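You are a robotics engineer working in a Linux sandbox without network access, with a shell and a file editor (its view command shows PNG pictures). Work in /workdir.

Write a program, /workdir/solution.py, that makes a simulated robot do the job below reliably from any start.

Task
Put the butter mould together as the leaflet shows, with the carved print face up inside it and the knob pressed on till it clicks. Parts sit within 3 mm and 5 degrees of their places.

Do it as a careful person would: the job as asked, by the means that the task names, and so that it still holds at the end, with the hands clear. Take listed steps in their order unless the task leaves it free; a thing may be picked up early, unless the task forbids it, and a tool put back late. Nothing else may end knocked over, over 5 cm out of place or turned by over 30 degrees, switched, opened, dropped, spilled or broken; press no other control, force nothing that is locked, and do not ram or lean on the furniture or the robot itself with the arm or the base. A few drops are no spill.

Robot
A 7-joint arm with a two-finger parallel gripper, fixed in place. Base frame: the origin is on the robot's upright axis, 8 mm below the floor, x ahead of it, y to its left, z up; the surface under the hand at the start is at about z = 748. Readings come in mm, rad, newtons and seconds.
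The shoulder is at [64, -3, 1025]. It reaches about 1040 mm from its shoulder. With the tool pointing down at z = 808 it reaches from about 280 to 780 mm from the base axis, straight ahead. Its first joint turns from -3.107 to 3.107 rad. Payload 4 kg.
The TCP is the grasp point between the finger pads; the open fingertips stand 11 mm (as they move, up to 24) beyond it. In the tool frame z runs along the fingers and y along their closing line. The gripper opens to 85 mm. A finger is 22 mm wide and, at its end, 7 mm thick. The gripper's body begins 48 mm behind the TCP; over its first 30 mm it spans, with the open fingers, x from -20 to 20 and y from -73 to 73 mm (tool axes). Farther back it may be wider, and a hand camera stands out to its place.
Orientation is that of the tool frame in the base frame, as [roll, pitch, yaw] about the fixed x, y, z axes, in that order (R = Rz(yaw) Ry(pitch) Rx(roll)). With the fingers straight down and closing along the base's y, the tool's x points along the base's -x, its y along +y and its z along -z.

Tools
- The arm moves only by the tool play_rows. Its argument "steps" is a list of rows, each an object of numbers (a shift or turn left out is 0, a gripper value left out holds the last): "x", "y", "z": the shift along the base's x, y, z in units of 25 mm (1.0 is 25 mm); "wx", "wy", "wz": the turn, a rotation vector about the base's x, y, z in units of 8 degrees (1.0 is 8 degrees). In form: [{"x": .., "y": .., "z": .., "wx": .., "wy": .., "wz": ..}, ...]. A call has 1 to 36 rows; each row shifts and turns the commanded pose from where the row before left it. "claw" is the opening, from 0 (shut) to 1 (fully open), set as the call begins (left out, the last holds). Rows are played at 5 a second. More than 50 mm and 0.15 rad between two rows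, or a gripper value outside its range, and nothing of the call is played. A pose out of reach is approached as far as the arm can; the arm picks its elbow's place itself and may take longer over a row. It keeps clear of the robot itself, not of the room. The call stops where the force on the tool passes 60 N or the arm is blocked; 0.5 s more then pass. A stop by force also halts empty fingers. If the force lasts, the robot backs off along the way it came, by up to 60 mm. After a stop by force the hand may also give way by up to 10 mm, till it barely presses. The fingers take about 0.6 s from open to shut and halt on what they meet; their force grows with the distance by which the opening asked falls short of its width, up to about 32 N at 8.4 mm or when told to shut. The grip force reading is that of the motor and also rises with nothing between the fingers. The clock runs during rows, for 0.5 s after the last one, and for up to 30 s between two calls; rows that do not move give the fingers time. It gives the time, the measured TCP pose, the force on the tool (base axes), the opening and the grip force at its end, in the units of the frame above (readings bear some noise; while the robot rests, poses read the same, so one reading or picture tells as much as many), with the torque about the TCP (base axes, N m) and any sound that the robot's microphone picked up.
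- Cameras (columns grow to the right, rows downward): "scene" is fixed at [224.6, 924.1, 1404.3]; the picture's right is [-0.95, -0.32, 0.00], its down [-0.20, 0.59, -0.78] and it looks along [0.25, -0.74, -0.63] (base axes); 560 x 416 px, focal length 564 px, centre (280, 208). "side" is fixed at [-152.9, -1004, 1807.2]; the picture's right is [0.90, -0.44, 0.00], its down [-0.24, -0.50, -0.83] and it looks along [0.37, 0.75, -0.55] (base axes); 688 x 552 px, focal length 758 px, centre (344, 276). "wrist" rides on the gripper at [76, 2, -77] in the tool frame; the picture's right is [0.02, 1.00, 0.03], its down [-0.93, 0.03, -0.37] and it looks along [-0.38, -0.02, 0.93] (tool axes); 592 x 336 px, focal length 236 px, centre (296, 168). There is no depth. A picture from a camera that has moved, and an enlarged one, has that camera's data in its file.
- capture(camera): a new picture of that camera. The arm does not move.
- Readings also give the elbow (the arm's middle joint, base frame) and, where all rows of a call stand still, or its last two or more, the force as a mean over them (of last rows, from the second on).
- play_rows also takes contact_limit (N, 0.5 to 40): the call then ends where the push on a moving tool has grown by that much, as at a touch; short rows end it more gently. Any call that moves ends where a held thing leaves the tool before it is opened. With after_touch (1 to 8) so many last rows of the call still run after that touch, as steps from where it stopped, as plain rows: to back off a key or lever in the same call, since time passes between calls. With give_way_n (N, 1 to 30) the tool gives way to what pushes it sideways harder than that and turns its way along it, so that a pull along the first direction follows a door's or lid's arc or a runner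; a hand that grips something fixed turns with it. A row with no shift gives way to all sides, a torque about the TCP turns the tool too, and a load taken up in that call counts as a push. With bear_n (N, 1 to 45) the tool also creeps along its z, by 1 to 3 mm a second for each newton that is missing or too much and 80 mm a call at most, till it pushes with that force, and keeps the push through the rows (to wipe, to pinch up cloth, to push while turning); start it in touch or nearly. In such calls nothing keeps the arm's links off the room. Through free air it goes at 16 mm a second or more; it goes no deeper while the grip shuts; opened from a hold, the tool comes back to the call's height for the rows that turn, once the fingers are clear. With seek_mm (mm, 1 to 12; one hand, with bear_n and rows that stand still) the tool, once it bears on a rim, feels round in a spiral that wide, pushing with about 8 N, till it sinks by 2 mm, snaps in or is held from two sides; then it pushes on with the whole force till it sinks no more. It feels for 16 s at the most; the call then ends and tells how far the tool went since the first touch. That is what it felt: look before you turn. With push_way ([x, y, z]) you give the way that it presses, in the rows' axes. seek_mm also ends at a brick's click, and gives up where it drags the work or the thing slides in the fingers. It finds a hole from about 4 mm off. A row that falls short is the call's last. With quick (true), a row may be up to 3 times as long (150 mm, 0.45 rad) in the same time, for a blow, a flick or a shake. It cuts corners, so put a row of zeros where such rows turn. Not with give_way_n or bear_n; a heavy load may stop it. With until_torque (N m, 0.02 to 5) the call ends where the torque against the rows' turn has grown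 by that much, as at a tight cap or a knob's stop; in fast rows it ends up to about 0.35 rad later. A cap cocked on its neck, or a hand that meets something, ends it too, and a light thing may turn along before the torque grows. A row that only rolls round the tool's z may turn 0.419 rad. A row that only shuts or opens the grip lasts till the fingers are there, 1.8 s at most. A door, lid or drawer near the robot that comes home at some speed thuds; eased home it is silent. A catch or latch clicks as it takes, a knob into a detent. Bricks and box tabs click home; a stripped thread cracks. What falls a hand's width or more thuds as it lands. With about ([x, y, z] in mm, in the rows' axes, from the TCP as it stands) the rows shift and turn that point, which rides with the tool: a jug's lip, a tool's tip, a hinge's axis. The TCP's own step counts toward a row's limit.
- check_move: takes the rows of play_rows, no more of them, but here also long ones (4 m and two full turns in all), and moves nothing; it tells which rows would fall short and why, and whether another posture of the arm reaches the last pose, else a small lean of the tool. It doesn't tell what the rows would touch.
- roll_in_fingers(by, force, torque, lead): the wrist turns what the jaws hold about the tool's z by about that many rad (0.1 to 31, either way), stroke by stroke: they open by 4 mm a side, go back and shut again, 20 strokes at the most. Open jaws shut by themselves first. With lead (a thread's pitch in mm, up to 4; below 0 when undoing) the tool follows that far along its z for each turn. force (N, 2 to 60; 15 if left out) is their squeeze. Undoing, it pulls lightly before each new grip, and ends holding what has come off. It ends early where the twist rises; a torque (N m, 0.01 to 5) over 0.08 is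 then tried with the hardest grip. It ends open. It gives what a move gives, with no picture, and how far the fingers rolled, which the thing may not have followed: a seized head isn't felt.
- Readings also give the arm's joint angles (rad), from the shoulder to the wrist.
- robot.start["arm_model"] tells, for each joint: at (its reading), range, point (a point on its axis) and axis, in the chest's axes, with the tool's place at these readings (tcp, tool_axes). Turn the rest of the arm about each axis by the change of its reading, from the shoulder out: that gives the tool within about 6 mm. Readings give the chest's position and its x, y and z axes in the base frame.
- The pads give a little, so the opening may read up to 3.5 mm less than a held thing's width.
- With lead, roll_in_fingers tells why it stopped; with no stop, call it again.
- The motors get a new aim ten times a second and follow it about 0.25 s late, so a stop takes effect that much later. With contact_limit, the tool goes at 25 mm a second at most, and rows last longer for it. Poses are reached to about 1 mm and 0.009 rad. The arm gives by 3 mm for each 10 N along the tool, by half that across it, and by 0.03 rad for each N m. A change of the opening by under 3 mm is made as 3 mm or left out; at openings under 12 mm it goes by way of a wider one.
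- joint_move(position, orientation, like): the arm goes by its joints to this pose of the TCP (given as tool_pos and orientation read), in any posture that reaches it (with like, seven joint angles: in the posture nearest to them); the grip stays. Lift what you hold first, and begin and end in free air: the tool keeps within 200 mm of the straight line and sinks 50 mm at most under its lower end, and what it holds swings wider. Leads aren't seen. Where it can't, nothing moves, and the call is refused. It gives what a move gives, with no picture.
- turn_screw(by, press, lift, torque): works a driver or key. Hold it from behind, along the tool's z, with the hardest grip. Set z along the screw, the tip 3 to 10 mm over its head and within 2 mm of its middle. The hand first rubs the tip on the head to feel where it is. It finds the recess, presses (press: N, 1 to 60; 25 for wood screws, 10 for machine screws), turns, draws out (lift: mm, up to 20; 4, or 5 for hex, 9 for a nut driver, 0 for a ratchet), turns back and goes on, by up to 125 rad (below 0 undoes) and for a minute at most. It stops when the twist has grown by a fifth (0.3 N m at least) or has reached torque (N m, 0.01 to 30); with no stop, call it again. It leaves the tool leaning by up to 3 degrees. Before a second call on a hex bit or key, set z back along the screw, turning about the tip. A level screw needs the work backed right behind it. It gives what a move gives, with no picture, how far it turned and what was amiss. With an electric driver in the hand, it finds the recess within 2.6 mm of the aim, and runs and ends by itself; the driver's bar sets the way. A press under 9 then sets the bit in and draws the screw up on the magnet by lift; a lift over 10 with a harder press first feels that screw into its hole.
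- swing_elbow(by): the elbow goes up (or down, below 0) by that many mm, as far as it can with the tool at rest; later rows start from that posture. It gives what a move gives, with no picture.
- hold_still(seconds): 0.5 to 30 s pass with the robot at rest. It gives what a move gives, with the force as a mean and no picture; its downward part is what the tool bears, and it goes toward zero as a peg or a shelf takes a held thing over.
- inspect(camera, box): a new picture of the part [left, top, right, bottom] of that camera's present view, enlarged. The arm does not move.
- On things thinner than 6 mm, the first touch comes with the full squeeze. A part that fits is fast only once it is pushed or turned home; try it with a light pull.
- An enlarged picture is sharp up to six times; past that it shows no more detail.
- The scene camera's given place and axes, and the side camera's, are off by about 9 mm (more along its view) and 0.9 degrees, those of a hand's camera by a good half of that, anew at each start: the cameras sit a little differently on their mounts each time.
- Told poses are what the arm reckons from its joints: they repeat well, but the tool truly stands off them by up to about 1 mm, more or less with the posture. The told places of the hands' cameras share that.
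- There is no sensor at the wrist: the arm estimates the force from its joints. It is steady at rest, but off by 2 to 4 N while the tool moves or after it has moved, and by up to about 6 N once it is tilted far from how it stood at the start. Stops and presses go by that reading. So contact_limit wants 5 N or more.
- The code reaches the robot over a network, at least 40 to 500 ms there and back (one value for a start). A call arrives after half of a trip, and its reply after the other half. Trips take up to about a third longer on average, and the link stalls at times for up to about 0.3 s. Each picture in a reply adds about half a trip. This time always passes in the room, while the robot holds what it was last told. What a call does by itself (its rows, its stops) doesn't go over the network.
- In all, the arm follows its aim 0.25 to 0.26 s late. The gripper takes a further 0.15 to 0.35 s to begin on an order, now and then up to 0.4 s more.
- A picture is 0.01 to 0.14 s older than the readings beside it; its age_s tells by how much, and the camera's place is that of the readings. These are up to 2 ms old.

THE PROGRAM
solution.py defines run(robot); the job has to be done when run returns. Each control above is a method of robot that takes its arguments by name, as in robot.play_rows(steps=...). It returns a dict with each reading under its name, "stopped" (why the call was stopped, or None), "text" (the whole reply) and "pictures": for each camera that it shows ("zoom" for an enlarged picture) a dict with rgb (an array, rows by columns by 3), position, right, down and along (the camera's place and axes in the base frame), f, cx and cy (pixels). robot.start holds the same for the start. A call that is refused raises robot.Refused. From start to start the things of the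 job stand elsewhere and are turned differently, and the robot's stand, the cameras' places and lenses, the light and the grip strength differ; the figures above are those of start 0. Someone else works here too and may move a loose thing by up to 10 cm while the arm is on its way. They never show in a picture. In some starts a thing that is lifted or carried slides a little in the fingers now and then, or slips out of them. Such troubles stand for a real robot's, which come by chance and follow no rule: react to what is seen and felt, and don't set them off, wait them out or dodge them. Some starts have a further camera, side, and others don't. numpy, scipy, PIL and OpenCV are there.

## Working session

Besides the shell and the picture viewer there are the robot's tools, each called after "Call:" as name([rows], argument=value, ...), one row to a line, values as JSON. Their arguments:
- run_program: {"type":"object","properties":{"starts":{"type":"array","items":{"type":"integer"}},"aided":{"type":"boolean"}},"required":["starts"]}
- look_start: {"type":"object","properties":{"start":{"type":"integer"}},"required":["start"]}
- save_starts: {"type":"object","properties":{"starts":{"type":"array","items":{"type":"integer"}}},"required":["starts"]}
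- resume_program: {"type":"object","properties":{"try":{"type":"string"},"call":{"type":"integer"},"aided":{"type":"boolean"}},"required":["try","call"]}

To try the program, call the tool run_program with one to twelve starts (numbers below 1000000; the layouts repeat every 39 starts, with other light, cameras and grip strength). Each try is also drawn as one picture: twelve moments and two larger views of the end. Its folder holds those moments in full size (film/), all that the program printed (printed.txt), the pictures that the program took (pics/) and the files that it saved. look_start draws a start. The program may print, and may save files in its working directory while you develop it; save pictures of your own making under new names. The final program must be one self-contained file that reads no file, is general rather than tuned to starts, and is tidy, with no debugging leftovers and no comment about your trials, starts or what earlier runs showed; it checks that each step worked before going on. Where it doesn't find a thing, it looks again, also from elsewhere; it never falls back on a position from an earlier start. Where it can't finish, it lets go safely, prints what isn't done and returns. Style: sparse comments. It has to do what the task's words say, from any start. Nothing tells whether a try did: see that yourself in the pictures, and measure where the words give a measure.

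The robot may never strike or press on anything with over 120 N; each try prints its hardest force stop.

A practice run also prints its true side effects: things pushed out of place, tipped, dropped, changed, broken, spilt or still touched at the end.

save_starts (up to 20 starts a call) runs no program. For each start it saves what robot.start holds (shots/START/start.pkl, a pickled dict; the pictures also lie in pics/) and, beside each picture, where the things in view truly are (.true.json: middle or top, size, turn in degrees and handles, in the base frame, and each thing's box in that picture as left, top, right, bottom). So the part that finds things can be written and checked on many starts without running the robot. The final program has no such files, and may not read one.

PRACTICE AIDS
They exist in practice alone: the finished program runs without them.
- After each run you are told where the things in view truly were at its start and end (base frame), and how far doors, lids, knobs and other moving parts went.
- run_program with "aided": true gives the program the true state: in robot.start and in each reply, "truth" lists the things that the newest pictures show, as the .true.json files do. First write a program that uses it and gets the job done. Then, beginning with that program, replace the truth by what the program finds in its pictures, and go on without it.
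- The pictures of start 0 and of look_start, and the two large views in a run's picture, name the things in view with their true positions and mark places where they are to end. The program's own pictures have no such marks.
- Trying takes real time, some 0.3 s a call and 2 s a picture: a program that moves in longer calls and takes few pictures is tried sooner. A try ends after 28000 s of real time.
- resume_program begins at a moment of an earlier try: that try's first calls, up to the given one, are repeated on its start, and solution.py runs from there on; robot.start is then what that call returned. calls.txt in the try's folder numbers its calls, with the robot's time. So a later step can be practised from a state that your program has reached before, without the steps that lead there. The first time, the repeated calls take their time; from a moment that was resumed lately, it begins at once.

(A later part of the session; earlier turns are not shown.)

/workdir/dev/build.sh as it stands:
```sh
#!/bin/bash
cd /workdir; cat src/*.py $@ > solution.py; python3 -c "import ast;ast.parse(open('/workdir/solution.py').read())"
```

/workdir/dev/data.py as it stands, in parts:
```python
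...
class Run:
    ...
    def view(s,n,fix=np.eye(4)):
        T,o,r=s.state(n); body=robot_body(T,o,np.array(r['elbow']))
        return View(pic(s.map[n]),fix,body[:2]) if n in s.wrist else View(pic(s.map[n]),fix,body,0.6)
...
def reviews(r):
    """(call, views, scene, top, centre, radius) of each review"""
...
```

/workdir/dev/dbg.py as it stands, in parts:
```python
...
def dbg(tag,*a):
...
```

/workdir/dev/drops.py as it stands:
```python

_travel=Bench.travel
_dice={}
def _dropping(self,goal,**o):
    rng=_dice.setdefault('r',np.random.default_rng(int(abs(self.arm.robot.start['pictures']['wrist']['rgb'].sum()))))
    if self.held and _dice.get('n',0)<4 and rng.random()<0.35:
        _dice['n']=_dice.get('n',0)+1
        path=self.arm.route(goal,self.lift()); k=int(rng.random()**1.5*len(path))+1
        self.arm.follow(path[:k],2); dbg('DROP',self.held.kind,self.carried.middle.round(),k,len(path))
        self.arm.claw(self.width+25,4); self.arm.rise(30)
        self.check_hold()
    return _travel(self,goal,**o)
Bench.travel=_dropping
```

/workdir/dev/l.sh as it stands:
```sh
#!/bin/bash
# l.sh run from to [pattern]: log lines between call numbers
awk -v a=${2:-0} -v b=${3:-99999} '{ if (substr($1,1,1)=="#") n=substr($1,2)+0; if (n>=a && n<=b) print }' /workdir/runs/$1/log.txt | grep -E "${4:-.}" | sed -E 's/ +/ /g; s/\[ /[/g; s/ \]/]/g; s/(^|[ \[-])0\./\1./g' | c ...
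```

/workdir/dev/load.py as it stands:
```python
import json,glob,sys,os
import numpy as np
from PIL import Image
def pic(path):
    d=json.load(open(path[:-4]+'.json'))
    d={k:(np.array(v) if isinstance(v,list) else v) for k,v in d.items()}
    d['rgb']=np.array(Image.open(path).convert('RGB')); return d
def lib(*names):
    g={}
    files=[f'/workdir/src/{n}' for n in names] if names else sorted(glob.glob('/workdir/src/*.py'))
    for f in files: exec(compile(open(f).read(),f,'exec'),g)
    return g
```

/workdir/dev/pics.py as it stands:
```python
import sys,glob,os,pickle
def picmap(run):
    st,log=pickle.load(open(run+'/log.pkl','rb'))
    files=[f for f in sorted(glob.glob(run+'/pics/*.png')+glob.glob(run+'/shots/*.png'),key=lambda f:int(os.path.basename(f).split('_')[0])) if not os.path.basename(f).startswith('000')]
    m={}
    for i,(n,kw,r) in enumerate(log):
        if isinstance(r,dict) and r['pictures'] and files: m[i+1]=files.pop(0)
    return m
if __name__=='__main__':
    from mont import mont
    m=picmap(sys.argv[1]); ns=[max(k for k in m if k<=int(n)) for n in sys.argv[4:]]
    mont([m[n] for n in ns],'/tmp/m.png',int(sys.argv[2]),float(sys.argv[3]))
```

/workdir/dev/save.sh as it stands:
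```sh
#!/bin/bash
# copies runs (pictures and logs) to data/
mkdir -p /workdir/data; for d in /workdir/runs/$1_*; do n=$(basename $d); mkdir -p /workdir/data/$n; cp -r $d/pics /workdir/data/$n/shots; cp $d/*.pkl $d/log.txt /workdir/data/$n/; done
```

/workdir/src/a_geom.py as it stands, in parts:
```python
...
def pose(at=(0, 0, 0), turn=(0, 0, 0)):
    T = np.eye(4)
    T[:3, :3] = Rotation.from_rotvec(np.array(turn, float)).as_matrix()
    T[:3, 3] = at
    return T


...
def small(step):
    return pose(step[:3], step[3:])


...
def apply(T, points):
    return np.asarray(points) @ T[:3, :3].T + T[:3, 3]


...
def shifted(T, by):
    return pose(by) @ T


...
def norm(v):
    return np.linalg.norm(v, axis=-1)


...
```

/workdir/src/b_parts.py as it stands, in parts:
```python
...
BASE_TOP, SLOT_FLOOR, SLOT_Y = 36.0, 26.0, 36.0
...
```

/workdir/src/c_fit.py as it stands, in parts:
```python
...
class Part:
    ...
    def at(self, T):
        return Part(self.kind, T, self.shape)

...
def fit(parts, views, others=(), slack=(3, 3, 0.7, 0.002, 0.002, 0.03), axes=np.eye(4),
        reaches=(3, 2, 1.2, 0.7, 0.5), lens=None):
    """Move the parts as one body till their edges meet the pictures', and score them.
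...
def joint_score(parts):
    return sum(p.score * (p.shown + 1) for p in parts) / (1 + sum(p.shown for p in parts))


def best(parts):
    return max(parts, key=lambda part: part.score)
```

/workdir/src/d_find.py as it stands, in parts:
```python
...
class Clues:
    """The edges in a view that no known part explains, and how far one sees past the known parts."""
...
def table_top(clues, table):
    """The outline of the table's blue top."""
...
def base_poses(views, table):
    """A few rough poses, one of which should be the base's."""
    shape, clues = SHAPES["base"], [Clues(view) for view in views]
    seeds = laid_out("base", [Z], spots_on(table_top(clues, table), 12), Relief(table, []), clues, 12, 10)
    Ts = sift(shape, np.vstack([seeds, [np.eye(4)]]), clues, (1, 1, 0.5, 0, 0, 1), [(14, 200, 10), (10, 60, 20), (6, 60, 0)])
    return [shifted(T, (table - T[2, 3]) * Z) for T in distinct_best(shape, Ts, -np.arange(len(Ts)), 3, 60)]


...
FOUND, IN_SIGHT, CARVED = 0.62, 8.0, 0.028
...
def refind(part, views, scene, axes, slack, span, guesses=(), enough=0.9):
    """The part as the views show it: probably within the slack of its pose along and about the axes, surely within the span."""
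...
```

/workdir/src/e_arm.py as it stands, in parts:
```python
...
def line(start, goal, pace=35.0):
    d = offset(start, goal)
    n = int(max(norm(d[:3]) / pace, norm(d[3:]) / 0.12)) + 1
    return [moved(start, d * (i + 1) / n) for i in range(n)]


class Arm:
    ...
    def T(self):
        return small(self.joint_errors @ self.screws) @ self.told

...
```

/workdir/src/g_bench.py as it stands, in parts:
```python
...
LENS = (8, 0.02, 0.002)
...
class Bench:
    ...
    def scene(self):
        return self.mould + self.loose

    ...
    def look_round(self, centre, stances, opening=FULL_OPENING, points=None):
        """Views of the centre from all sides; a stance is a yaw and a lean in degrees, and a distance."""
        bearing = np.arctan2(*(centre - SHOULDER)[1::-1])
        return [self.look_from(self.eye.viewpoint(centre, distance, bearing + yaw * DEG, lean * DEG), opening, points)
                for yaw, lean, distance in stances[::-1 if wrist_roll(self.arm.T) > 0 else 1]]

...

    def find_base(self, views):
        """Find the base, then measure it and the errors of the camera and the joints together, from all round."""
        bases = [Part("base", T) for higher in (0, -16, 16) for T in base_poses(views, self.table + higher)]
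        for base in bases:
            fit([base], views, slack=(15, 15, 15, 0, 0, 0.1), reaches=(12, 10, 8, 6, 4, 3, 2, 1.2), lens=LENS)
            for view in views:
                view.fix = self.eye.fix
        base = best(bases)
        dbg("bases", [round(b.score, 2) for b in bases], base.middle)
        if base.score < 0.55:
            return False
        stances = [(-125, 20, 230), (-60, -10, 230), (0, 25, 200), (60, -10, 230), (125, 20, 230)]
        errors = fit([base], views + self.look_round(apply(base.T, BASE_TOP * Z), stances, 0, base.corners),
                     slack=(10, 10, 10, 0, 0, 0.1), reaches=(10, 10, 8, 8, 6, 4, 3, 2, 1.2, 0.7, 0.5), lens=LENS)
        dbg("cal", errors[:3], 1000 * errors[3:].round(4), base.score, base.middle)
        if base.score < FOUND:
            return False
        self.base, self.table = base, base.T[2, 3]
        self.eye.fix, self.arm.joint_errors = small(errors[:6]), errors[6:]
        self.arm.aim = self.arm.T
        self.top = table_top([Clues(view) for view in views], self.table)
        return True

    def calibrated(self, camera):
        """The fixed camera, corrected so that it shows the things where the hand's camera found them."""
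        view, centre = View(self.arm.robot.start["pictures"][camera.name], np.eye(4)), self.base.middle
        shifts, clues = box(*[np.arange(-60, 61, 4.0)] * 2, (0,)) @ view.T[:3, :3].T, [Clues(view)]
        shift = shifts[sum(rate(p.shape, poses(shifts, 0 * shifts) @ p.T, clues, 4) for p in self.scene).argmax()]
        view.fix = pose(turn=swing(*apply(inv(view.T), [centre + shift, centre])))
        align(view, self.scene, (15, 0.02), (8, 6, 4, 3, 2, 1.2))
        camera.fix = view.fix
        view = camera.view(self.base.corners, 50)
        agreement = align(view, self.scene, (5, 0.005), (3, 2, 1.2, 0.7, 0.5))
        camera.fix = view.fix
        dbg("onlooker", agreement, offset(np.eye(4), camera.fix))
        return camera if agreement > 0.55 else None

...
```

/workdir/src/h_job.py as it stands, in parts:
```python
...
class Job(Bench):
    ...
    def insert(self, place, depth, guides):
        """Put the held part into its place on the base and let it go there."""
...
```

Call:
run_program(starts=[1011,2003,2004,2005,2006,2008])

```text
start 1011: the program ran to its end; ended at 911 s after 413 calls; force stops 0; side effects: none; picture: runs/023_start1011/film.png
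truly, at the start (base frame, mm): mould base middle [516.0, 18.0, 770.0], turned -75.0 degrees; carved print middle [698.0, 90.0, 756.0], turned -108.0 degrees; side board middle [558.0, 292.0, 792.0], turned 65.0 degrees; end board middle [508.0, 316.0, 787.0], turned 65.0 degrees; dark yoke middle [458.0, 339.0, 780.0], turned 65.0 degrees; side board middle [524.0, -265.0, 792.0], turned -77.0 degrees; end board middle [470.0, -277.0, 787.0], turned 103.0 degrees; dark yoke middle [359.0, -291.0, 755.0], turned 102.0 degrees; butter plunger middle [662.0, -129.0, 791.0], turned -120.0 degrees; plunger knob middle [382.0, 13.0, 764.0], turned 112.0 degrees; draining block middle [470.0, -277.0, 759.0], turned -77.0 degrees
truly, at the end (base frame, mm): mould base middle [516.0, 18.0, 770.0], turned -75.0 degrees; carved print middle [516.0, 18.0, 792.0], turned 105.0 degrees; side board middle [481.0, 9.0, 809.0], turned -75.0 degrees; end board middle [501.0, 77.0, 814.0], turned 15.0 degrees; dark yoke middle [496.0, 96.0, 836.0], turned 15.0 degrees; side board middle [551.0, 27.0, 809.0], turned 105.0 degrees; end board middle [533.0, -41.0, 814.0], turned -165.0 degrees; dark yoke middle [537.0, -60.0, 836.0], turned -165.0 degrees; butter plunger middle [518.0, 18.0, 843.0], turned -75.0 degrees; plunger knob middle [518.0, 18.0, 892.0], turned -180.0 degrees; draining block middle [470.0, -277.0, 759.0], turned -77.0 degrees
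Looking again: the print slipped out of the fingers.
#38 117s MISHAP
#107 251s travel FAIL [ -14.1 -149.2   41.1] [-0.004 -0.003 -1.616] STOP F [-0.2, -1.9, 1.1] op 0.0 [('stopped in row 15', 'the held thing left the to
Looking again: the side board slipped out of the fingers.
#107 251s MISHAP
#130 314s travel FAIL [  -9.1 -151.    45.3] [ 0.043 -0.089 -1.691] STOP F [-0.5, -0.9, 0.7] op 0.0 [('stopped in row 4', 'the held thing left the too
Looking again: the side board slipped out of the fingers.
#130 314s MISHAP
Looking again: the side board slipped out of the fingers.
#156 388s MISHAP
Looking again: the side board slipped out of the fingers.
#183 455s MISHAP
Looking again: the end board slipped out of the fingers.
#208 518s MISHAP
The butter mould is assembled and the knob has clicked.
cpu 129 s

start 2003: the program ran to its end; ended at 487 s after 261 calls; force stops 0; side effects: none; picture: runs/023_start2003/film.png
truly, at the start (base frame, mm): mould base middle [578.0, 133.0, 770.0], turned -80.0 degrees; carved print middle [736.0, 170.0, 756.0], turned 24.0 degrees; side board middle [726.0, 420.0, 792.0], turned 86.0 degrees; end board middle [671.0, 424.0, 787.0], turned 86.0 degrees; dark yoke middle [475.0, 365.0, 772.0], turned 52.0 degrees; side board middle [676.0, -127.0, 792.0], turned -52.0 degrees; end board middle [633.0, -161.0, 787.0], turned 128.0 degrees; dark yoke middle [456.0, 7.0, 772.0], turned -119.0 degrees; butter plunger middle [751.0, 70.0, 792.0], turned 3.0 degrees; plunger knob middle [446.0, 172.0, 764.0], turned -30.0 degrees; draining block middle [633.0, -161.0, 759.0], turned -52.0 degrees
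truly, at the end (base frame, mm): mould base middle [578.0, 133.0, 770.0], turned -80.0 degrees; carved print middle [578.0, 133.0, 792.0], turned 100.0 degrees; side board middle [543.0, 127.0, 809.0], turned -80.0 degrees; end board middle [568.0, 193.0, 814.0], turned 10.0 degrees; dark yoke middle [593.0, 53.0, 836.0], turned 10.0 degrees; side board middle [614.0, 139.0, 809.0], turned 100.0 degrees; end board middle [590.0, 73.0, 814.0], turned -170.0 degrees; dark yoke middle [565.0, 213.0, 836.0], turned -170.0 degrees; butter plunger middle [580.0, 133.0, 844.0], turned 100.0 degrees; plunger knob middle [580.0, 133.0, 893.0], turned -7.0 degrees; draining block middle [633.0, -161.0, 759.0], turned -52.0 degrees
The butter mould is assembled and the knob has clicked.
cpu 54 s

start 2004: the program ran to its end; ended at 1652 s after 470 calls; force stops 0; side effects: none; picture: runs/023_start2004/film.png
truly, at the start (base frame, mm): mould base middle [468.0, 96.0, 760.0], turned -81.0 degrees; carved print middle [641.0, 177.0, 746.0], turned 107.0 degrees; side board middle [600.0, 358.0, 782.0], turned 71.0 degrees; end board middle [548.0, 376.0, 777.0], turned 71.0 degrees; dark yoke middle [369.0, 250.0, 762.0], turned -125.0 degrees; side board middle [556.0, -214.0, 782.0], turned -107.0 degrees; end board middle [503.0, -199.0, 777.0], turned 73.0 degrees; dark yoke middle [336.0, -98.0, 762.0], turned 142.0 degrees; butter plunger middle [616.0, -3.0, 782.0], turned 77.0 degrees; plunger knob middle [715.0, 292.0, 754.0], turned 10.0 degrees; draining block middle [503.0, -199.0, 749.0], turned -107.0 degrees
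truly, at the end (base frame, mm): mould base middle [468.0, 96.0, 760.0], turned -81.0 degrees; carved print middle [680.0, 190.0, 746.0], turned 98.0 degrees; side board middle [600.0, 358.0, 782.0], turned 71.0 degrees; end board middle [548.0, 376.0, 777.0], turned 71.0 degrees; dark yoke middle [369.0, 250.0, 762.0], turned -125.0 degrees; side board middle [556.0, -214.0, 782.0], turned -107.0 degrees; end board middle [503.0, -199.0, 777.0], turned 73.0 degrees; dark yoke middle [336.0, -98.0, 762.0], turned 142.0 degrees; butter plunger middle [616.0, -3.0, 782.0], turned 77.0 degrees; plunger knob middle [715.0, 292.0, 754.0], turned 10.0 degrees; leaflet middle [800.0, -54.0, 871.0], turned -94.0 degrees; draining block middle [548.0, 376.0, 749.0], turned -109.0 degrees
2, 0.986, -0.457, 1.14, -1.199]
Looking again: the fingers didn't get round the print.
#341 1179s MISHAP
#380 1323s down FAIL [3.9 1.2 7.5] [ 0.001 -0.001  0.001] STOP F [1.3, 1.8, 3.9] op 71.9  [0.206, 1.134, -0.372, 0.969, 0.379, 1.098, 1.307]
Looking again: the fingers didn't get round the print.
#380 1323s MISHAP
#426 1505s down FAIL [ 1.3 -0.2 10.6] [ 0.002 -0.002  0.   ] STOP F [-2.4, 1.1, 6.2] op 66.7  [0.403, 1.105, 0.248, 0.976, -0.25, 1.086, -1.525]
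Looking again: the fingers didn't get round the print.
#426 1505s MISHAP
#466 1644s down FAIL [2.7 0.3 7.6] [ 0.002 -0.002  0.006] STOP F [0.9, 2.3, 2.7] op 72.9  [0.148, 1.15, -0.408, 0.946, 0.415, 1.115, 1.234]
Looking again: the fingers didn't get round the print.
#466 1644s MISHAP
Stopped because the fingers didn't get round the print. Not done: placing the print, placing the side board, placing the end board, placing the yoke, 
cpu 576 s

start 2005: the program ran to its end; ended at 678 s after 365 calls; force stops 0; side effects: none; picture: runs/023_start2005/film.png
truly, at the start (base frame, mm): mould base middle [573.0, 174.0, 752.0], turned -110.0 degrees; carved print middle [750.0, 239.0, 738.0], turned 76.0 degrees; side board middle [731.0, 462.0, 774.0], turned 67.0 degrees; end board middle [680.0, 483.0, 769.0], turned 67.0 degrees; dark yoke middle [480.0, 383.0, 754.0], turned -84.0 degrees; side board middle [588.0, -106.0, 774.0], turned -106.0 degrees; end board middle [535.0, -90.0, 769.0], turned 74.0 degrees; dark yoke middle [431.0, -25.0, 754.0], turned -109.0 degrees; butter plunger middle [730.0, 67.0, 774.0], turned -85.0 degrees; plunger knob middle [697.0, -124.0, 746.0], turned 22.0 degrees
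truly, at the end (base frame, mm): mould base middle [573.0, 174.0, 752.0], turned -110.0 degrees; carved print middle [573.0, 174.0, 774.0], turned 70.0 degrees; side board middle [607.0, 162.0, 791.0], turned 70.0 degrees; end board middle [594.0, 231.0, 796.0], turned -20.0 degrees; dark yoke middle [546.0, 98.0, 818.0], turned 160.0 degrees; side board middle [539.0, 186.0, 791.0], turned -110.0 degrees; end board middle [552.0, 117.0, 796.0], turned -20.0 degrees; dark yoke middle [601.0, 250.0, 818.0], turned 160.0 degrees; butter plunger middle [575.0, 174.0, 826.0], turned -110.0 degrees; plunger knob middle [575.0, 174.0, 874.0], turned 38.0 degrees; draining block middle [535.0, -90.0, 741.0], turned -106.0 degrees
Looking again: the side board slipped out of the fingers.
#65 138s MISHAP
Looking again: the side board slipped out of the fingers.
#118 228s MISHAP
Looking again: the side board slipped out of the fingers.
#142 288s MISHAP
Looking again: the end board slipped out of the fingers.
#219 427s MISHAP
The butter mould is assembled and the knob has clicked.
cpu 94 s

start 2006: the program ran to its end; ended at 647 s after 363 calls; force stops 0; side effects: none; picture: runs/023_start2006/film.png
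truly, at the start (base frame, mm): mould base middle [438.0, 158.0, 769.0], turned -73.0 degrees; carved print middle [647.0, 200.0, 755.0], turned 85.0 degrees; side board middle [452.0, 474.0, 791.0], turned 97.0 degrees; end board middle [398.0, 467.0, 786.0], turned 97.0 degrees; dark yoke middle [568.0, 338.0, 771.0], turned -88.0 degrees; side board middle [486.0, -145.0, 791.0], turned -90.0 degrees; end board middle [431.0, -145.0, 786.0], turned 90.0 degrees; dark yoke middle [308.0, -110.0, 754.0], turned 99.0 degrees; butter plunger middle [572.0, -54.0, 791.0], turned 73.0 degrees; plunger knob middle [633.0, 104.0, 763.0], turned -127.0 degrees; leaflet middle [818.0, 250.0, 880.0], turned -89.0 degrees; draining block middle [398.0, 467.0, 758.0], turned -83.0 degrees; draining block middle [431.0, -145.0, 758.0], turned -90.0 degrees
truly, at the end (base frame, mm): mould base middle [439.0, 158.0, 769.0], turned -73.0 degrees; carved print middle [439.0, 158.0, 791.0], turned 107.0 degrees; side board middle [474.0, 168.0, 808.0], turned 107.0 degrees; end board middle [457.0, 99.0, 813.0], turned 17.0 degrees; dark yoke middle [462.0, 80.0, 835.0], turned -163.0 degrees; side board middle [404.0, 147.0, 808.0], turned -73.0 degrees; end board middle [422.0, 216.0, 813.0], turned -163.0 degrees; dark yoke middle [415.0, 235.0, 835.0], turned -163.0 degrees; butter plunger middle [440.0, 158.0, 843.0], turned 107.0 degrees; plunger knob middle [440.0, 158.0, 891.0], turned -113.0 degrees; draining block middle [398.0, 467.0, 758.0], turned -83.0 degrees
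Looking again: the yoke slipped out of the fingers.
#215 382s MISHAP
Looking again: it isn't clear that the yoke is in its place.
#288 511s MISHAP
The butter mould is assembled and the knob has clicked.
cpu 93 s

start 2008: the program ran to its end; ended at 977 s after 435 calls; force stops 0; side effects: none; picture: runs/023_start2008/film.png
truly, at the start (base frame, mm): mould base middle [535.0, 19.0, 754.0], turned -100.0 degrees; carved print middle [707.0, 104.0, 740.0], turned -81.0 degrees; side board middle [543.0, 311.0, 776.0], turned 91.0 degrees; end board middle [488.0, 310.0, 771.0], turned 91.0 degrees; dark yoke middle [433.0, 309.0, 764.0], turned 91.0 degrees; side board middle [534.0, -281.0, 776.0], turned -112.0 degrees; end board middle [483.0, -261.0, 771.0], turned -113.0 degrees; dark yoke middle [385.0, -122.0, 755.0], turned -106.0 degrees; butter plunger middle [701.0, -269.0, 775.0], turned 146.0 degrees; plunger knob middle [649.0, -37.0, 748.0], turned -3.0 degrees; draining block middle [483.0, -261.0, 743.0], turned -112.0 degrees; draining block middle [488.0, 310.0, 743.0], turned -89.0 degrees
truly, at the end (base frame, mm): mould base middle [534.0, 20.0, 754.0], turned -100.0 degrees; carved print middle [631.0, -2.0, 764.0], turned 58.0 degrees; side board middle [543.0, 311.0, 776.0], turned 91.0 degrees; end board middle [488.0, 310.0, 771.0], turned 91.0 degrees; dark yoke middle [433.0, 309.0, 764.0], turned 91.0 degrees; side board middle [534.0, -281.0, 776.0], turned -112.0 degrees; end board middle [483.0, -261.0, 771.0], turned -113.0 degrees; dark yoke middle [385.0, -122.0, 755.0], turned -106.0 degrees; butter plunger middle [701.0, -269.0, 775.0], turned 146.0 degrees; plunger knob middle [660.0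, -47.0, 748.0], turned -2.0 degrees; leaflet middle [899.0, 21.0, 864.0], turned -83.0 degrees; draining block middle [483.0, -261.0, 743.0], turned -112.0 degrees
re it was sent.
#69 176s MISHAP
Looking again: the print doesn't go into its place.
#170 335s MISHAP
#202 401s travel FAIL [3.7 1.5 5.6] [ 0.001 -0.012 -0.005]  F [0.9, 0.5, 5.1] op 72.8  [0.091, 1.119, 0.063, 0.955, -0.065, 1.065, -0.042]
Looking again: the arm didn't get where it was sent.
#202 401s MISHAP
Looking again: the print slipped out of the fingers.
#226 464s MISHAP
Looking again: the print didn't lie well in the fingers.
#276 583s MISHAP
Looking again: the print didn't lie well in the fingers.
#303 643s MISHAP
Looking again: the print didn't lie well in the fingers.
#329 702s MISHAP
Looking again: the print didn't lie well in the fingers.
#361 770s MISHAP
Looking again: the print didn't lie well in the fingers.
#431 971s MISHAP
Stopped because the print didn't lie well in the fingers. Not done: placing the print, placing the side board, placing the end board, placing the yoke
cpu 204 s
```

```bash
cd /workdir && dev/save.sh 023; W=150 dev/l.sh 023_start2004 0 135 | grep -v "reviewed\|way round" | head -90
```

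```text
#12 27s bases [np.float64(0.89), np.float64(0.62), np.float64(0.41), np.float64(0.89), np.float64(0.89), np.float64(0.89), np.float64(0.75), np.float6
#25 63s cal [-5.702 -2.792 10.517] [3.2 3.7 .3 -.1 -2.2 -.3 -.3 -1.2 .9 .] .71 [471.136 104.118 747.369]
#25 63s tracked [.075 -.03 .071 . . .001] .86 224.92
#25 63s upright leaflet [800. -45. 859.] .8
#25 63s upright block [551. 384. 737.] .74
#25 63s upright block [507. -190. 737.] .72
#25 63s upright side board [603. 366. 769.] .84
#25 63s upright side board [559. -206. 770.] .83
#25 63s upright plunger [619. 6. 769.] .76
#25 63s upright print [644. 186. 734.] .89
#25 63s upright end board [507. -190. 764.] .87
#25 63s upright end board [551. 384. 764.] .76
#25 63s upright yoke [372. 258. 748.] .84
#25 63s upright yoke [339. -91. 747.] .69
#25 63s upright knob [718. 300. 741.] .81
#25 63s known 0 placed; missing []
#26 63s onlooker .83 [-5.551 4.883 -1.127 .013 .001 .008]
#29 90s rival .49 .67
#29 90s look print [-10.054 -10.862 -.736 -.001 -.001 -.002] .67 lean .2 .6
#33 102s rival .35 .74
#33 102s look print [13.497 7.083 -.451 .001 .001 .] .74 lean .28 .6
#36 111s rival .38 .62
#36 111s look print [-12.875 -9.391 .158 -.001 -.001 -.001] .62 lean 7.17 .74
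#39 121s rival .25 .73
#39 121s look print [12.932 9.122 -.168 .002 .002 .001] .73 lean .09 .6
#42 130s rival .37 .61
#42 130s look print [-12.956 -9.207 .026 -.002 -.001 -.002] .61 lean 7.35 .74
#45 140s rival .27 .74
#45 140s look print [10.966 16.61 -.093 . . .001] .74 lean 7.65 .74
#49 151s rival .44 .67
#49 151s look print [-11.498 -14.17 -.012 -.001 -.001 -.001] .67 lean .3 .74
#53 162s rival .35 .87
#53 162s look print [12.814 9.434 -.076 . .001 .001] .87 lean 7.5 .74
#56 172s rival .4 .62
#56 172s look print [-12.007 -11.754 .204 -.001 -.001 -.] .62 lean 7.22 .74
#59 182s rival .27 .75
#59 182s look print [10.733 16.196 -.076 . . .001] .75 lean 7.6 .74
#62 191s rival .44 .66
#62 191s look print [-11.658 -14.057 .235 -. -.001 -.001] .66 lean .19 .74
#65 201s rival .36 .74
#65 201s look print [13.36 6.859 -.316 .002 .002 .001] .74 lean .22 .6
#68 210s rival .39 .62
#68 210s look print [-12.697 -8.996 .126 -.001 -. -.001] .62 lean 7.1 .74
#71 220s rival .26 .74
#71 220s look print [10.56 16.298 -.042 -. . .001] .74 lean 7.66 .74
#74 230s rival .44 .67
#74 230s look print [-11.217 -14.402 .165 -.001 -.001 -.001] .67 lean .08 .74
#77 239s rival .36 .76
#77 239s look print [13.59 7.146 -.044 .002 .001 .001] .76 lean .1 .6
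#80 248s rival .39 .62
#80 248s look print [-12.928 -9.421 .257 -.001 -.001 -.] .62 lean 7.45 .74
#83 258s rival .28 .74
#83 258s look print [12.93 9.392 -.417 .002 .001 .001] .74 lean .1 .6
#86 268s rival .39 .63
#86 268s look print [-13.043 -9.177 .127 -.002 -.001 -.001] .63 lean 7.27 .74
#89 277s rival .27 .73
#89 277s look print [12.268 11.215 .101 .002 .001 .002] .73 lean 7.89 .74
#92 281s rival .54 .76
#92 281s look print [.772 -2.063 -.131 .001 . .] .76 lean .16 .6
#96 292s down FAIL [3.3 .6 10.5] [-. -.004 -.003] STOP F [.4, 1.0, 5.3] op 66.3 [.483, 1.045, .407, 1.162, -.417, 1.012, -1.311]
Looking again: the fingers didn't get round the print.
#96 292s MISHAP
#108 318s tracked [1.871 1.083 .434 -. -. -.002] .44 162.46
#108 318s rival .39 .47
#108 318s upright block [499. 213. 773.] .33
#108 318s upright side board [603. 350. 762.] .45
#108 318s upright plunger [550. 329. 769.] .35
#108 318s upright print [566. 319. 733.] .4
#108 318s upright knob [660. 147. 741.] .46
#108 318s level side board [603. 350. 762.] .45 [-. -.001 1.]
#108 318s tilted side board [607. 360. 767.] .49 [-.037 -.044 .998]
#108 318s level plunger [550. 329. 769.] .35 [. . 1.]
#108 318s tilted plunger [563. 338. 766.] .42 [.146 .959 -.242]
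#108 318s level print [594. 330. 755.] .42 [. 1. .001]
#108 318s tilted print [585. 331. 767.] .49 [.105 .939 -.328]
#108 318s level knob [661. 151. 741.] .47 [. . -1.]
#108 318s tilted knob [601. 348. 741.] .17 [.665 -.658 -.352]
#108 318s known 0 placed; missing ['knob']
#116 364s tracked [-1.322 -.11 .001 -. -. -.067] .32 10.1
#116 364s upright knob [639. 212. 756.] .22
#116 364s level knob [639. 212. 756.] .22 [. -. 1.]
#116 364s tilted knob [651. 195. 758.] .23 [.003 .868 .496]
#116 364s rival .46 .57
#116 364s upright print [652. 188. 734.] .29
#116 364s upright knob [638. 213. 742.] .25
#116 364s level print [652. 188. 734.] .29 [. -. 1.]
#116 364s tilted print [638. 205. 788.] .34 [.913 .115 .39]
#116 364s level knob [638. 213. 742.] .25 [-. -. -1.]
#116 364s tilted knob [658. 152. 746.] .24 [.091 .917 .389]
#116 364s known 0 placed; missing ['knob']
```

```bash
cd /workdir && cat > /tmp/c1.py <<'E'
import sys; sys.path.insert(0,'/workdir/dev')
from data import *
rng=np.random.default_rng(int(sys.argv[1]))
R=(10,10,8,8,6,4,3,2,1.2,.7,.5)
def old(base,views,close):
    fit([base],views+close,slack=(10,10,10,0,0,.1),reaches=R,lens=LENS)
def new(base,views,close):
    found=[refind(base,[v],[],pose(base.middle),np.array((8,8,8,.015,.015,.03)),np.outer((-1,1),(30,30,18,0,0,0)),enough=1) for v in close]
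    A=np.vstack([np.c_[np.eye(3),-v.T[:3,:3]] for v in close]+[0.2*np.eye(6)[3:]])
    x=np.linalg.lstsq(A,np.concatenate([p.middle for p in found]+[0*Z]),rcond=None)[0]
    base.T=shifted(base.T,x[:3]-base.middle)
    for v in views+close: v.fix=v.fix@pose(x[3:])
    fit([base],views+close,slack=(10,10,10,0,0,.1),reaches=R,lens=LENS)
    return min(p.score for p in found)
for d in sorted(glob.glob('/workdir/data/02[123]_*'))[int(sys.argv[1])::2]:
    name=d.split('/')[-1]; r=Run(name); n,ns,fix,scene,top,_,_=next(reviews(r)); true=scene[0]
    ring_=[m for m in r.wrist if m<=n][-5:]; line=[]
    for k in range(2):
        f=np.eye(4) if k==0 else fix@small(rng.normal(size=6)*np.r_[6,6,9,.012,.012,.012])
        views=[r.view(m,f) for m in ns]; close=[r.view(m,f) for m in ring_]
        bases=[Part('base',T) for h in (0,-16,16) for T in base_poses(views,745+h)]
        for b in bases:
            fit([b],views,slack=(50,50,30,0,0,.1),reaches=(12,10,8,6,4,3,2,1.2),lens=LENS)
            for v in views: v.fix=f
        for fn in (old,new):
            t=time.time(); b=best(bases); b=b.at(b.T); s=fn(b,views,close)
            for v in views+close: v.fix=f
            line.append('%.2f/%4.1f'%(b.score,norm(b.middle-true.middle))+(' (%.2f)'%s if s else ''))
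        line.append('|')
    print(name,*line,'%.1fs'%(time.time()-t),flush=True)
E
export OMP_NUM_THREADS=1 OPENBLAS_NUM_THREADS=1; python3 /tmp/c1.py 0 > /tmp/o0 2>&1 & python3 /tmp/c1.py 1 > /tmp/o1 2>&1; wait; cat /tmp/o0 /tmp/o1
```

```text
021_start1 0.91/ 0.7 0.91/ 0.7 (0.84) | 0.91/ 0.7 0.91/ 0.7 (0.85) | 2.1s
021_start12 0.91/ 0.4 0.91/ 0.4 (0.85) | 0.91/ 0.4 0.91/ 0.4 (0.84) | 2.1s
021_start2 0.92/ 0.5 0.92/ 0.5 (0.87) | 0.74/13.0 0.92/ 0.5 (0.87) | 2.1s
021_start8 0.90/ 1.0 0.90/ 1.0 (0.84) | 0.91/ 1.0 0.91/ 1.0 (0.85) | 2.0s
022_start1011 0.90/ 1.2 0.91/ 1.2 (0.88) | 0.73/ 1.8 0.90/ 1.2 (0.88) | 2.3s
022_start1028 0.90/ 1.2 0.91/ 0.7 (0.87) | 0.91/ 0.7 0.91/ 0.7 (0.88) | 1.9s
022_start1030 0.86/ 2.7 0.91/ 1.1 (0.86) | 0.91/ 1.1 0.91/ 1.1 (0.86) | 2.2s
022_start1034 0.39/12.8 0.86/ 0.9 (0.84) | 0.38/13.3 0.86/ 0.9 (0.84) | 2.3s
022_start1037 0.83/10.9 0.91/ 0.8 (0.87) | 0.31/34.5 0.91/ 0.8 (0.87) | 2.1s
023_start1011 0.90/ 1.0 0.90/ 1.0 (0.87) | 0.73/11.3 0.90/ 1.0 (0.86) | 2.2s
023_start2004 0.42/14.7 0.88/15.5 (0.84) | 0.66/31.3 0.89/15.5 (0.82) | 2.0s
023_start2006 0.88/ 0.3 0.88/ 0.4 (0.81) | 0.32/ 7.2 0.88/ 0.4 (0.81) | 2.4s
021_start10 0.92/ 0.7 0.92/ 0.7 (0.91) | 0.79/ 1.3 0.92/ 0.7 (0.91) | 2.0s
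021_start13 0.89/ 2.4 0.89/ 2.4 (0.83) | 0.89/ 2.4 0.89/ 2.4 (0.84) | 2.2s
021_start7 0.88/ 0.6 0.88/ 0.6 (0.81) | 0.88/ 0.6 0.88/ 0.6 (0.81) | 2.1s
021_start9 0.90/ 1.4 0.90/ 1.4 (0.81) | 0.90/ 1.4 0.90/ 1.4 (0.80) | 2.1s
022_start1025 0.54/18.0 0.90/ 3.7 (0.84) | 0.65/15.4 0.91/ 3.7 (0.84) | 2.1s
022_start1029 0.71/ 0.9 0.89/ 0.3 (0.85) | 0.59/33.8 0.89/ 0.3 (0.85) | 2.1s
022_start1033 0.91/ 0.3 0.91/ 0.3 (0.85) | 0.74/17.9 0.91/ 0.3 (0.82) | 1.8s
022_start1036 0.93/ 0.5 0.93/ 0.5 (0.89) | 0.87/ 1.4 0.93/ 0.5 (0.89) | 2.1s
022_start1038 0.92/ 0.5 0.91/ 0.5 (0.87) | 0.50/12.8 0.91/ 0.5 (0.87) | 2.3s
023_start2003 0.90/ 0.3 0.90/ 0.3 (0.87) | 0.90/ 0.3 0.90/ 0.3 (0.87) | 2.1s
023_start2005 0.92/ 0.6 0.92/ 0.6 (0.86) | 0.87/ 0.1 0.92/ 0.6 (0.85) | 2.4s
023_start2008 0.75/ 0.9 0.92/12.3 (0.88) | 0.75/ 0.9 0.92/12.3 (0.88) | 2.0s
```

```bash
cd /workdir && W=150 dev/l.sh 023_start2008 28 305 | grep -v "reviewed [^p]\|reviewed plu\|way round\|rub\|settled\|tracked\|MISHAP" | head -100
```

```text
#32 96s look print [-2.842 .707 .788 . .001 -.001] .73 lean .35 .59
#34 102s down [.4 .7 3.2] [-.001 -.001 -.002] F [-.4, 1.2, 6.2] op 73.2 
#35 105s shut [.2 .5 7.4] [-.001 .001 -.002] F [-5.8, -.1, 14.1] op 57.7 
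#38 107s inhand [.408 .196 -1.367 -.001 .029 .002] .62 [168.]
#38 107s goal 1 2 .07 [-. . 1.] [537.304 13.294 756.608]
#41 115s inhand [.371 .368 -.349 . .009 -.003] .48 [204.]
Looking again: the print can't be made out in the fingers.
#44 124s rival .49 .63
#44 124s inhand [-6.744 .096 -3.288 .001 -.087 -.003] .63 [252.]
#48 131s lower [. .6 5.8] [.002 .004 .004] STOP F [.4, .1, .8] op 57.7 
#61 159s known 0 placed; missing []
#64 167s rival .49 .83
#64 167s look print [-.258 -5.584 -.731 -. -. .001] .83 lean .35 .49
#66 173s down [1.1 .7 5.] [-. -.004 -.004] F [-2.0, 1.1, 7.0] op 72.8 
#69 176s travel FAIL [3.4 1.5 5.3] [.002 -.015 -.006] F [2.6, 2.7, 5.8] op 72.8 [.089, 1.107, .058, .984, -.059, 1.044, -.038]
Looking again: the arm didn't get where it was sent.
#81 202s reviewed print [-1.533 .792 1.472 -. -. -.] .55 79.62
#81 202s upright print [562. -44. 765.] .3
#81 202s upright knob [676. 54. 735.] .5
#81 202s level print [591. -52. 811.] .32 [1. . -.001]
#81 202s tilted print [539. 61. 804.] .31 [.594 .589 .548]
#81 202s level knob [676. 54. 735.] .5 [. . 1.]
#81 202s tilted knob [677. 52. 745.] .52 [.548 .824 .147]
#81 202s known 0 placed; missing []
#84 222s look print [.825 -1.091 -1.638 .001 -.001 .003] .75 lean .5 .49
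#86 228s down [.4 .6 5.2] [.001 -.002 -.003] F [-3.2, .2, 7.4] op 73.2 
#87 230s shut [2. 1.1 9.7] [.001 -.009 .001] F [-2.2, 1.4, 13.8] op 57.7 
#90 232s inhand [2.214 -.401 -8.018 .002 -.022 -.002] .6 [288.]
#90 232s goal 1 2 .08 [-. . 1.] [537.304 13.294 756.608]
#93 237s inhand [.224 .04 .344 . .009 -.002] .71 [288.]
#94 237s mould [2.919 3.608 -.101 . -. -.001] .85 [.06 .089 -.097 .001 -. .] .85
#101 246s lower [-1.3 -. 14.] [.001 -.002 .002] STOP F [1.2, .6, 1.0] op 57.7 
#103 246s inhand [-.518 .486 -.276 . -.001 -.001] .79 [288.]
#115 266s lower [-4.3 1.7 7.1] [.006 .006 .002] STOP F [-1.1, 1.7, 1.4] op 57.7 
#117 266s inhand [.017 -.094 1.486 -. .002 .002] .68 [216.]
#130 285s inhand [.32 -.08 -1.282 .001 .001 -.002] .7 [288.]
#131 285s mould [2.375 4.06 -.247 . -. -.003] .87 [.064 .083 -.162 .001 -. .] .87
#134 290s lower [-.3 -.2 13.7] [.001 .001 .004] STOP F [-.4, 1.7, 3.0] op 57.7 
#136 290s inhand [.113 -.004 -1.148 .001 -.004 .001] .78 [288.]
#149 308s inhand [.068 -.078 .677 . .004 -.003] .7 [288.]
#150 308s mould [2.63 4.169 -.168 . -. -.003] .9 [.064 .105 -.129 .001 -. .] .9
#152 312s lower [.3 -.5 13.2] [.001 -. .004] STOP F [-1.3, .8, .4] op 57.7 
#154 312s inhand [.207 -.415 -2.135 . -.003 .001] .8 [360.]
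#157 317s lower [-.1 .1 15.3] [-.002 .002 -.004] STOP F [.4, 1.7, 1.6] op 57.7 
#159 317s inhand [-.342 .017 -.133 . .004 .] .8 [360.]
Looking again: the print doesn't go into its place.
#173 343s inhand [.006 .385 -.132 .001 -.03 -.001] .64 [360.]
#180 352s lower [-1.2 .2 10.] [.005 .003 .004] STOP F [-.7, .2, 3.6] op 57.7 
#193 380s known 0 placed; missing []
#196 388s rival .49 .81
#196 388s look print [3.509 -5.232 -1.103 . . -.005] .81 lean .12 .49
#200 399s down [1.5 .7 5.6] [-. -.003 -.005] F [-3.3, -.7, 6.2] op 72.8 
#202 401s travel FAIL [3.7 1.5 5.6] [.001 -.012 -.005] F [.9, .5, 5.1] op 72.8 [.091, 1.119, .063, .955, -.065, 1.065, -.042]
Looking again: the arm didn't get where it was sent.
#214 427s reviewed print [.635 .435 -.665 .001 -. .001] .57 79.62
#214 427s upright print [713. 51. 729.] .48
#214 427s upright knob [677. 47. 737.] .52
#214 427s level print [713. 51. 729.] .48 [-. . 1.]
#214 427s tilted print [557. 82. 807.] .38 [.709 .354 .61]
#214 427s level knob [677. 47. 737.] .52 [. . 1.]
#214 427s tilted knob [677. 50. 736.] .46 [-.154 .956 .248]
#214 427s known 0 placed; missing []
#217 447s rival .6 .83
#217 447s look print [-2.427 -3.555 .03 -. . -.004] .83 lean .16 .63
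#219 453s down [.1 .6 3.1] [.001 -. -.002] F [-1.6, .3, 5.6] op 72.8 
#220 455s shut [1.7 -1. 7.3] [. -.003 -.003] F [-2.6, -.7, 10.8] op 57.7 
#223 457s inhand [-.702 1.691 -7.939 .002 -.028 .001] .58 [288.]
#223 457s goal 1 2 .08 [-. . 1.] [537.304 13.294 756.608]
#224 461s DROP print [594. 23. 796.] 9 14
Looking again: the print slipped out of the fingers.
#240 490s upright print [590. 19. 764.] .59
#240 490s level print [588. 22. 763.] .59 [-. . -1.]
#240 490s tilted print [589. 23. 764.] .58 [-.009 -.014 -1.]
#240 490s upright print [588. 22. 763.] .6
#240 490s upright knob [612. 50. 773.] .54
#240 490s level print [588. 22. 763.] .6 [. .001 -1.]
#240 490s tilted print [588. 21. 763.] .54 [-.035 -.013 -.999]
#240 490s level knob [612. 50. 773.] .54 [-. -. 1.]
#240 490s tilted knob [615. 55. 778.] .55 [-.162 -.784 .6]
#240 490s known 0 placed; missing ['print']
#249 525s upright print [586. 20. 766.] .5
#249 525s level print [586. 20. 766.] .53 [-. .001 -1.]
#249 525s tilted print [589. 24. 764.] .35 [-.084 .165 -.983]
#249 525s known 0 placed; missing ['print']
#261 554s upright print [596. 17. 765.] .84
#261 554s known 0 placed; missing []
#264 562s look print [1.378 .567 -.987 .001 . .003] .93 lean .06 .52
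#266 568s down [-.9 -.3 4.5] [.008 .012 .003] F [-2.1, -1.6, 8.5] op 73.2 
#268 572s shut [-2.3 2.7 9.] [.011 .016 .006] F [-9.7, 1.9, 20.6] op 57.7 
#271 573s inhand [.274 2.087 .274 .003 -.004 -.006] .89 [.]
#273 577s lower [4.6 -4.4 .5] [-.012 -.009 .001] F [-1.1, .7, 9.0] op 57.7 
Looking again: the print didn't lie well in the fingers.
#289 608s reviewed print [-.63 .054 .242 .001 .001 .001] .55 70.85
#289 608s upright print [592. 20. 766.] .59
#289 608s level print [592. 20. 766.] .59 [.001 -.001 1.]
#289 608s tilted print [593. 20. 766.] .6 [.016 .012 -1.]
#289 608s known 0 placed; missing []
#292 623s look print [1.293 .448 -.967 .001 -. .001] .95 lean .55 .52
#294 629s down [.2 -.2 5.6] [.007 .01 .] F [-2.4, .7, 9.3] op 73.5 
#295 631s shut [-2.1 2.9 9.3] [.018 .012 .003] F [-7.6, 4.0, 19.0] op 57.7 
```

```bash
cd /workdir && python3 - <<'E'
import sys,re; sys.path.insert(0,'dev'); from sub import sub
s=open('src/g_bench.py').read()
a=s.index('    def find_base(self'); b=s.index('    def calibrated(self')
s=s[:a]+'''    def find_base(self, views):
        """Find the base, then measure it and the errors of the camera and the joints together, from all round."""
        bases = [Part("base", T) for higher in (0, -16, 16) for T in base_poses(views, self.table + higher)]
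        for base in bases:
            fit([base], views, slack=(15, 15, 15, 0, 0, 0.1), reaches=(12, 10, 8, 6, 4, 3, 2, 1.2), lens=LENS)
            for view in views:
                view.fix = np.eye(4)
        base = best(bases)
        dbg("bases", np.round([b.score for b in bases], 2), base.middle)
        if base.score < 0.55:
            return False
        stances = [(-125, 20, 230), (-60, -10, 230), (0, 25, 200), (60, -10, 230), (125, 20, 230)]
        close = self.look_round(apply(base.T, BASE_TOP * Z), stances, 0, base.corners)
        base, shift = reconciled(base, close)
        for view in views + close:
            view.fix = pose(shift)
        singly = base.score
        errors = fit([base], views + close, slack=(10, 10, 10, 0, 0, 0.1), reaches=(10, 10, 8, 8, 6, 4, 3, 2, 1.2, 0.7, 0.5), lens=LENS)
        dbg("cal", shift + errors[:3], 1000 * errors[3:].round(4), base.score, singly, base.middle)
        if base.score < max(FOUND, singly - 0.07):
            return False
        self.base, self.table = base, base.T[2, 3]
        self.eye.fix, self.arm.joint_errors = pose(shift) @ small(errors[:6]), errors[6:]
        self.arm.aim = self.arm.T
        self.top = table_top([Clues(view) for view in views], self.table)
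        return True

'''+s[b:]
open('src/g_bench.py','w').write(s)
open('src/d_find.py','a').write('''

def reconciled(part, views):
    """The part as each view shows it by itself, and the shift of the camera that makes the views agree."""
    slack, span = np.array((8, 8, 8, 0.015, 0.015, 0.03)), np.outer((-1, 1), (30, 30, 18, 0, 0, 0))
    sightings = [refind(part, [view], [], pose(part.middle), slack, span, enough=1) for view in views]
    terms = np.vstack([np.c_[np.eye(3), -view.T[:3, :3]] for view in views] + [0.2 * np.eye(6)[3:]])
    middle, shift = np.linalg.lstsq(terms, np.ravel([p.middle for p in sightings] + [0 * Z]), rcond=None)[0].reshape(2, 3)
    found = part.at(shifted(part.T, middle - part.middle))
    found.score = joint_score(sightings)
    return found, shift
''')
E
dev/build.sh dev/dbg.py dev/wrap.py dev/drops.py; for s in 1011 2005 2006; do W=130 dev/l.sh 023_start$s 30 999 "DROP|Looking|level|tilted|drag|posture|FAIL|goal [0-9]{2,}|pressed|upright"; echo; done; W=150 dev/l.sh 023_start2006 275 305 "yoke|lower|inhand"
```

```text
#36 113s DROP print [681. 82. 783.] 2 23
Looking again: the print slipped out of the fingers.
#51 144s upright print [684. 81. 756.] .86
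#107 251s travel FAIL [-14.1 -149.2 41.1] [-.004 -.003 -1.616] STOP F [-.2, -1.9, 1.1] op .0 [('stopped in row 15', 'the held thin
Looking again: the side board slipped out of the fingers.
#120 279s upright side board [534. -136. 793.] .67
#120 279s level side board [534. -136. 793.] .67 [.004 -.008 1.]
#120 279s tilted side board [537. -135. 789.] .86 [.072 -.038 .997]
#130 314s travel FAIL [-9.1 -151. 45.3] [.043 -.089 -1.691] STOP F [-.5, -.9, .7] op .0 [('stopped in row 4', 'the held thing left
Looking again: the side board slipped out of the fingers.
#143 343s upright side board [539. -125. 785.] .57
#143 343s level side board [539. -125. 785.] .57 [.002 -.001 1.]
#143 343s tilted side board [540. -132. 789.] .85 [.072 -.147 .987]
#154 384s DROP side board [550. 26. 840.] 20 20
Looking again: the side board slipped out of the fingers.
#170 416s upright side board [536. 23. 835.] .44
#170 416s level side board [540. 25. 809.] .56 [.001 -1. .002]
#170 416s tilted side board [541. 25. 815.] .79 [-.002 -.505 .863]
#181 451s DROP side board [551. 26. 841.] 9 9
Looking again: the side board slipped out of the fingers.
#196 481s upright side board [550. 26. 808.] .77
#196 481s level side board [550. 26. 808.] .77 [.001 .002 1.]
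#196 481s tilted side board [550. 26. 808.] .77 [.002 .006 1.]
#206 515s DROP end board [508. 314. 825.] 1 11
Looking again: the end board slipped out of the fingers.
#221 548s upright end board [508. 316. 786.] .82
#303 700s goal 56 2 11.46 [-1. . .] [523.5 -510. 804.714]
#382 846s goal 11 12 .06 [. .002 1.] [515.863 17.297 874.933]

#63 134s DROP side board [587. -91. 842.] 2 13
Looking again: the side board slipped out of the fingers.
#79 163s upright side board [587. -91. 787.] .83
#116 225s DROP side board [618. 189. 841.] 11 13
Looking again: the side board slipped out of the fingers.
#130 253s upright side board [615. 185. 798.] .74
#130 253s level side board [615. 185. 798.] .74 [-.007 -.002 -1.]
#130 253s tilted side board [615. 185. 796.] .85 [.059 -.007 .998]
#140 285s DROP side board [615. 186. 847.] 1 3
Looking again: the side board slipped out of the fingers.
#156 315s upright side board [615. 185. 797.] .75
#156 315s level side board [615. 185. 797.] .75 [-.007 -.003 -1.]
#156 315s tilted side board [615. 185. 796.] .85 [.06 -.007 .998]
#217 424s DROP end board [615. 294. 878.] 14 19
Looking again: the end board slipped out of the fingers.
#230 450s upright end board [507. 417. 760.] .86
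#332 618s goal 10 12 .05 [. -.001 1.] [573.331 174.452 857.539]

#183 320s goal 182 2 12.26 [1. . .] [613.5 -350. 804.279]
#213 378s DROP yoke [591. -347. 834.] 1 24
Looking again: the yoke slipped out of the fingers.
#220 394s posture [.126, .335, -.14, 1.581, .044, 1.23, -.271]
#228 411s upright yoke [497. -346. 771.] .82
#242 437s goal 52 2 11.98 [-1. . .] [458.25 -410.352 804.279]
Looking again: it isn't clear that the yoke is in its place.

#275 494s inhand [.25 -.167 -.86 -.001 .01 .005] .64 [120.]
#283 504s lower [-.7 .5 1.] [-.004 -.002 .002] F [-1.3, -1.7, 9.9] op 13.9 
#288 511s placed yoke [-.484 -1.574 1.921 .021 .006 .022] .54
Looking again: it isn't clear that the yoke is in its place.
#304 540s reviewed yoke [.204 -.809 -.251 -.01 -.016 .001] .83 79.32
#304 540s reviewed yoke [-2.635 -3.099 .537 .01 -.013 .025] .8 106.97
```

```bash
cd /workdir && W=150 dev/l.sh 023_start2006 228 243 "yoke|inhand|goal"; python3 dev/pics.py runs/023_start2006 3 0.7 224 228 232
```

```text
#228 411s upright yoke [497. -346. 771.] .82
#236 428s look yoke [.927 -.692 .004 .001 . .002] .89 lean 30.2 13.36
#242 437s inhand [.546 .505 .21 . -.005 .] .86 [288.]
#242 437s goal 52 2 11.98 [-1. . .] [458.25 -410.352 804.279]
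```

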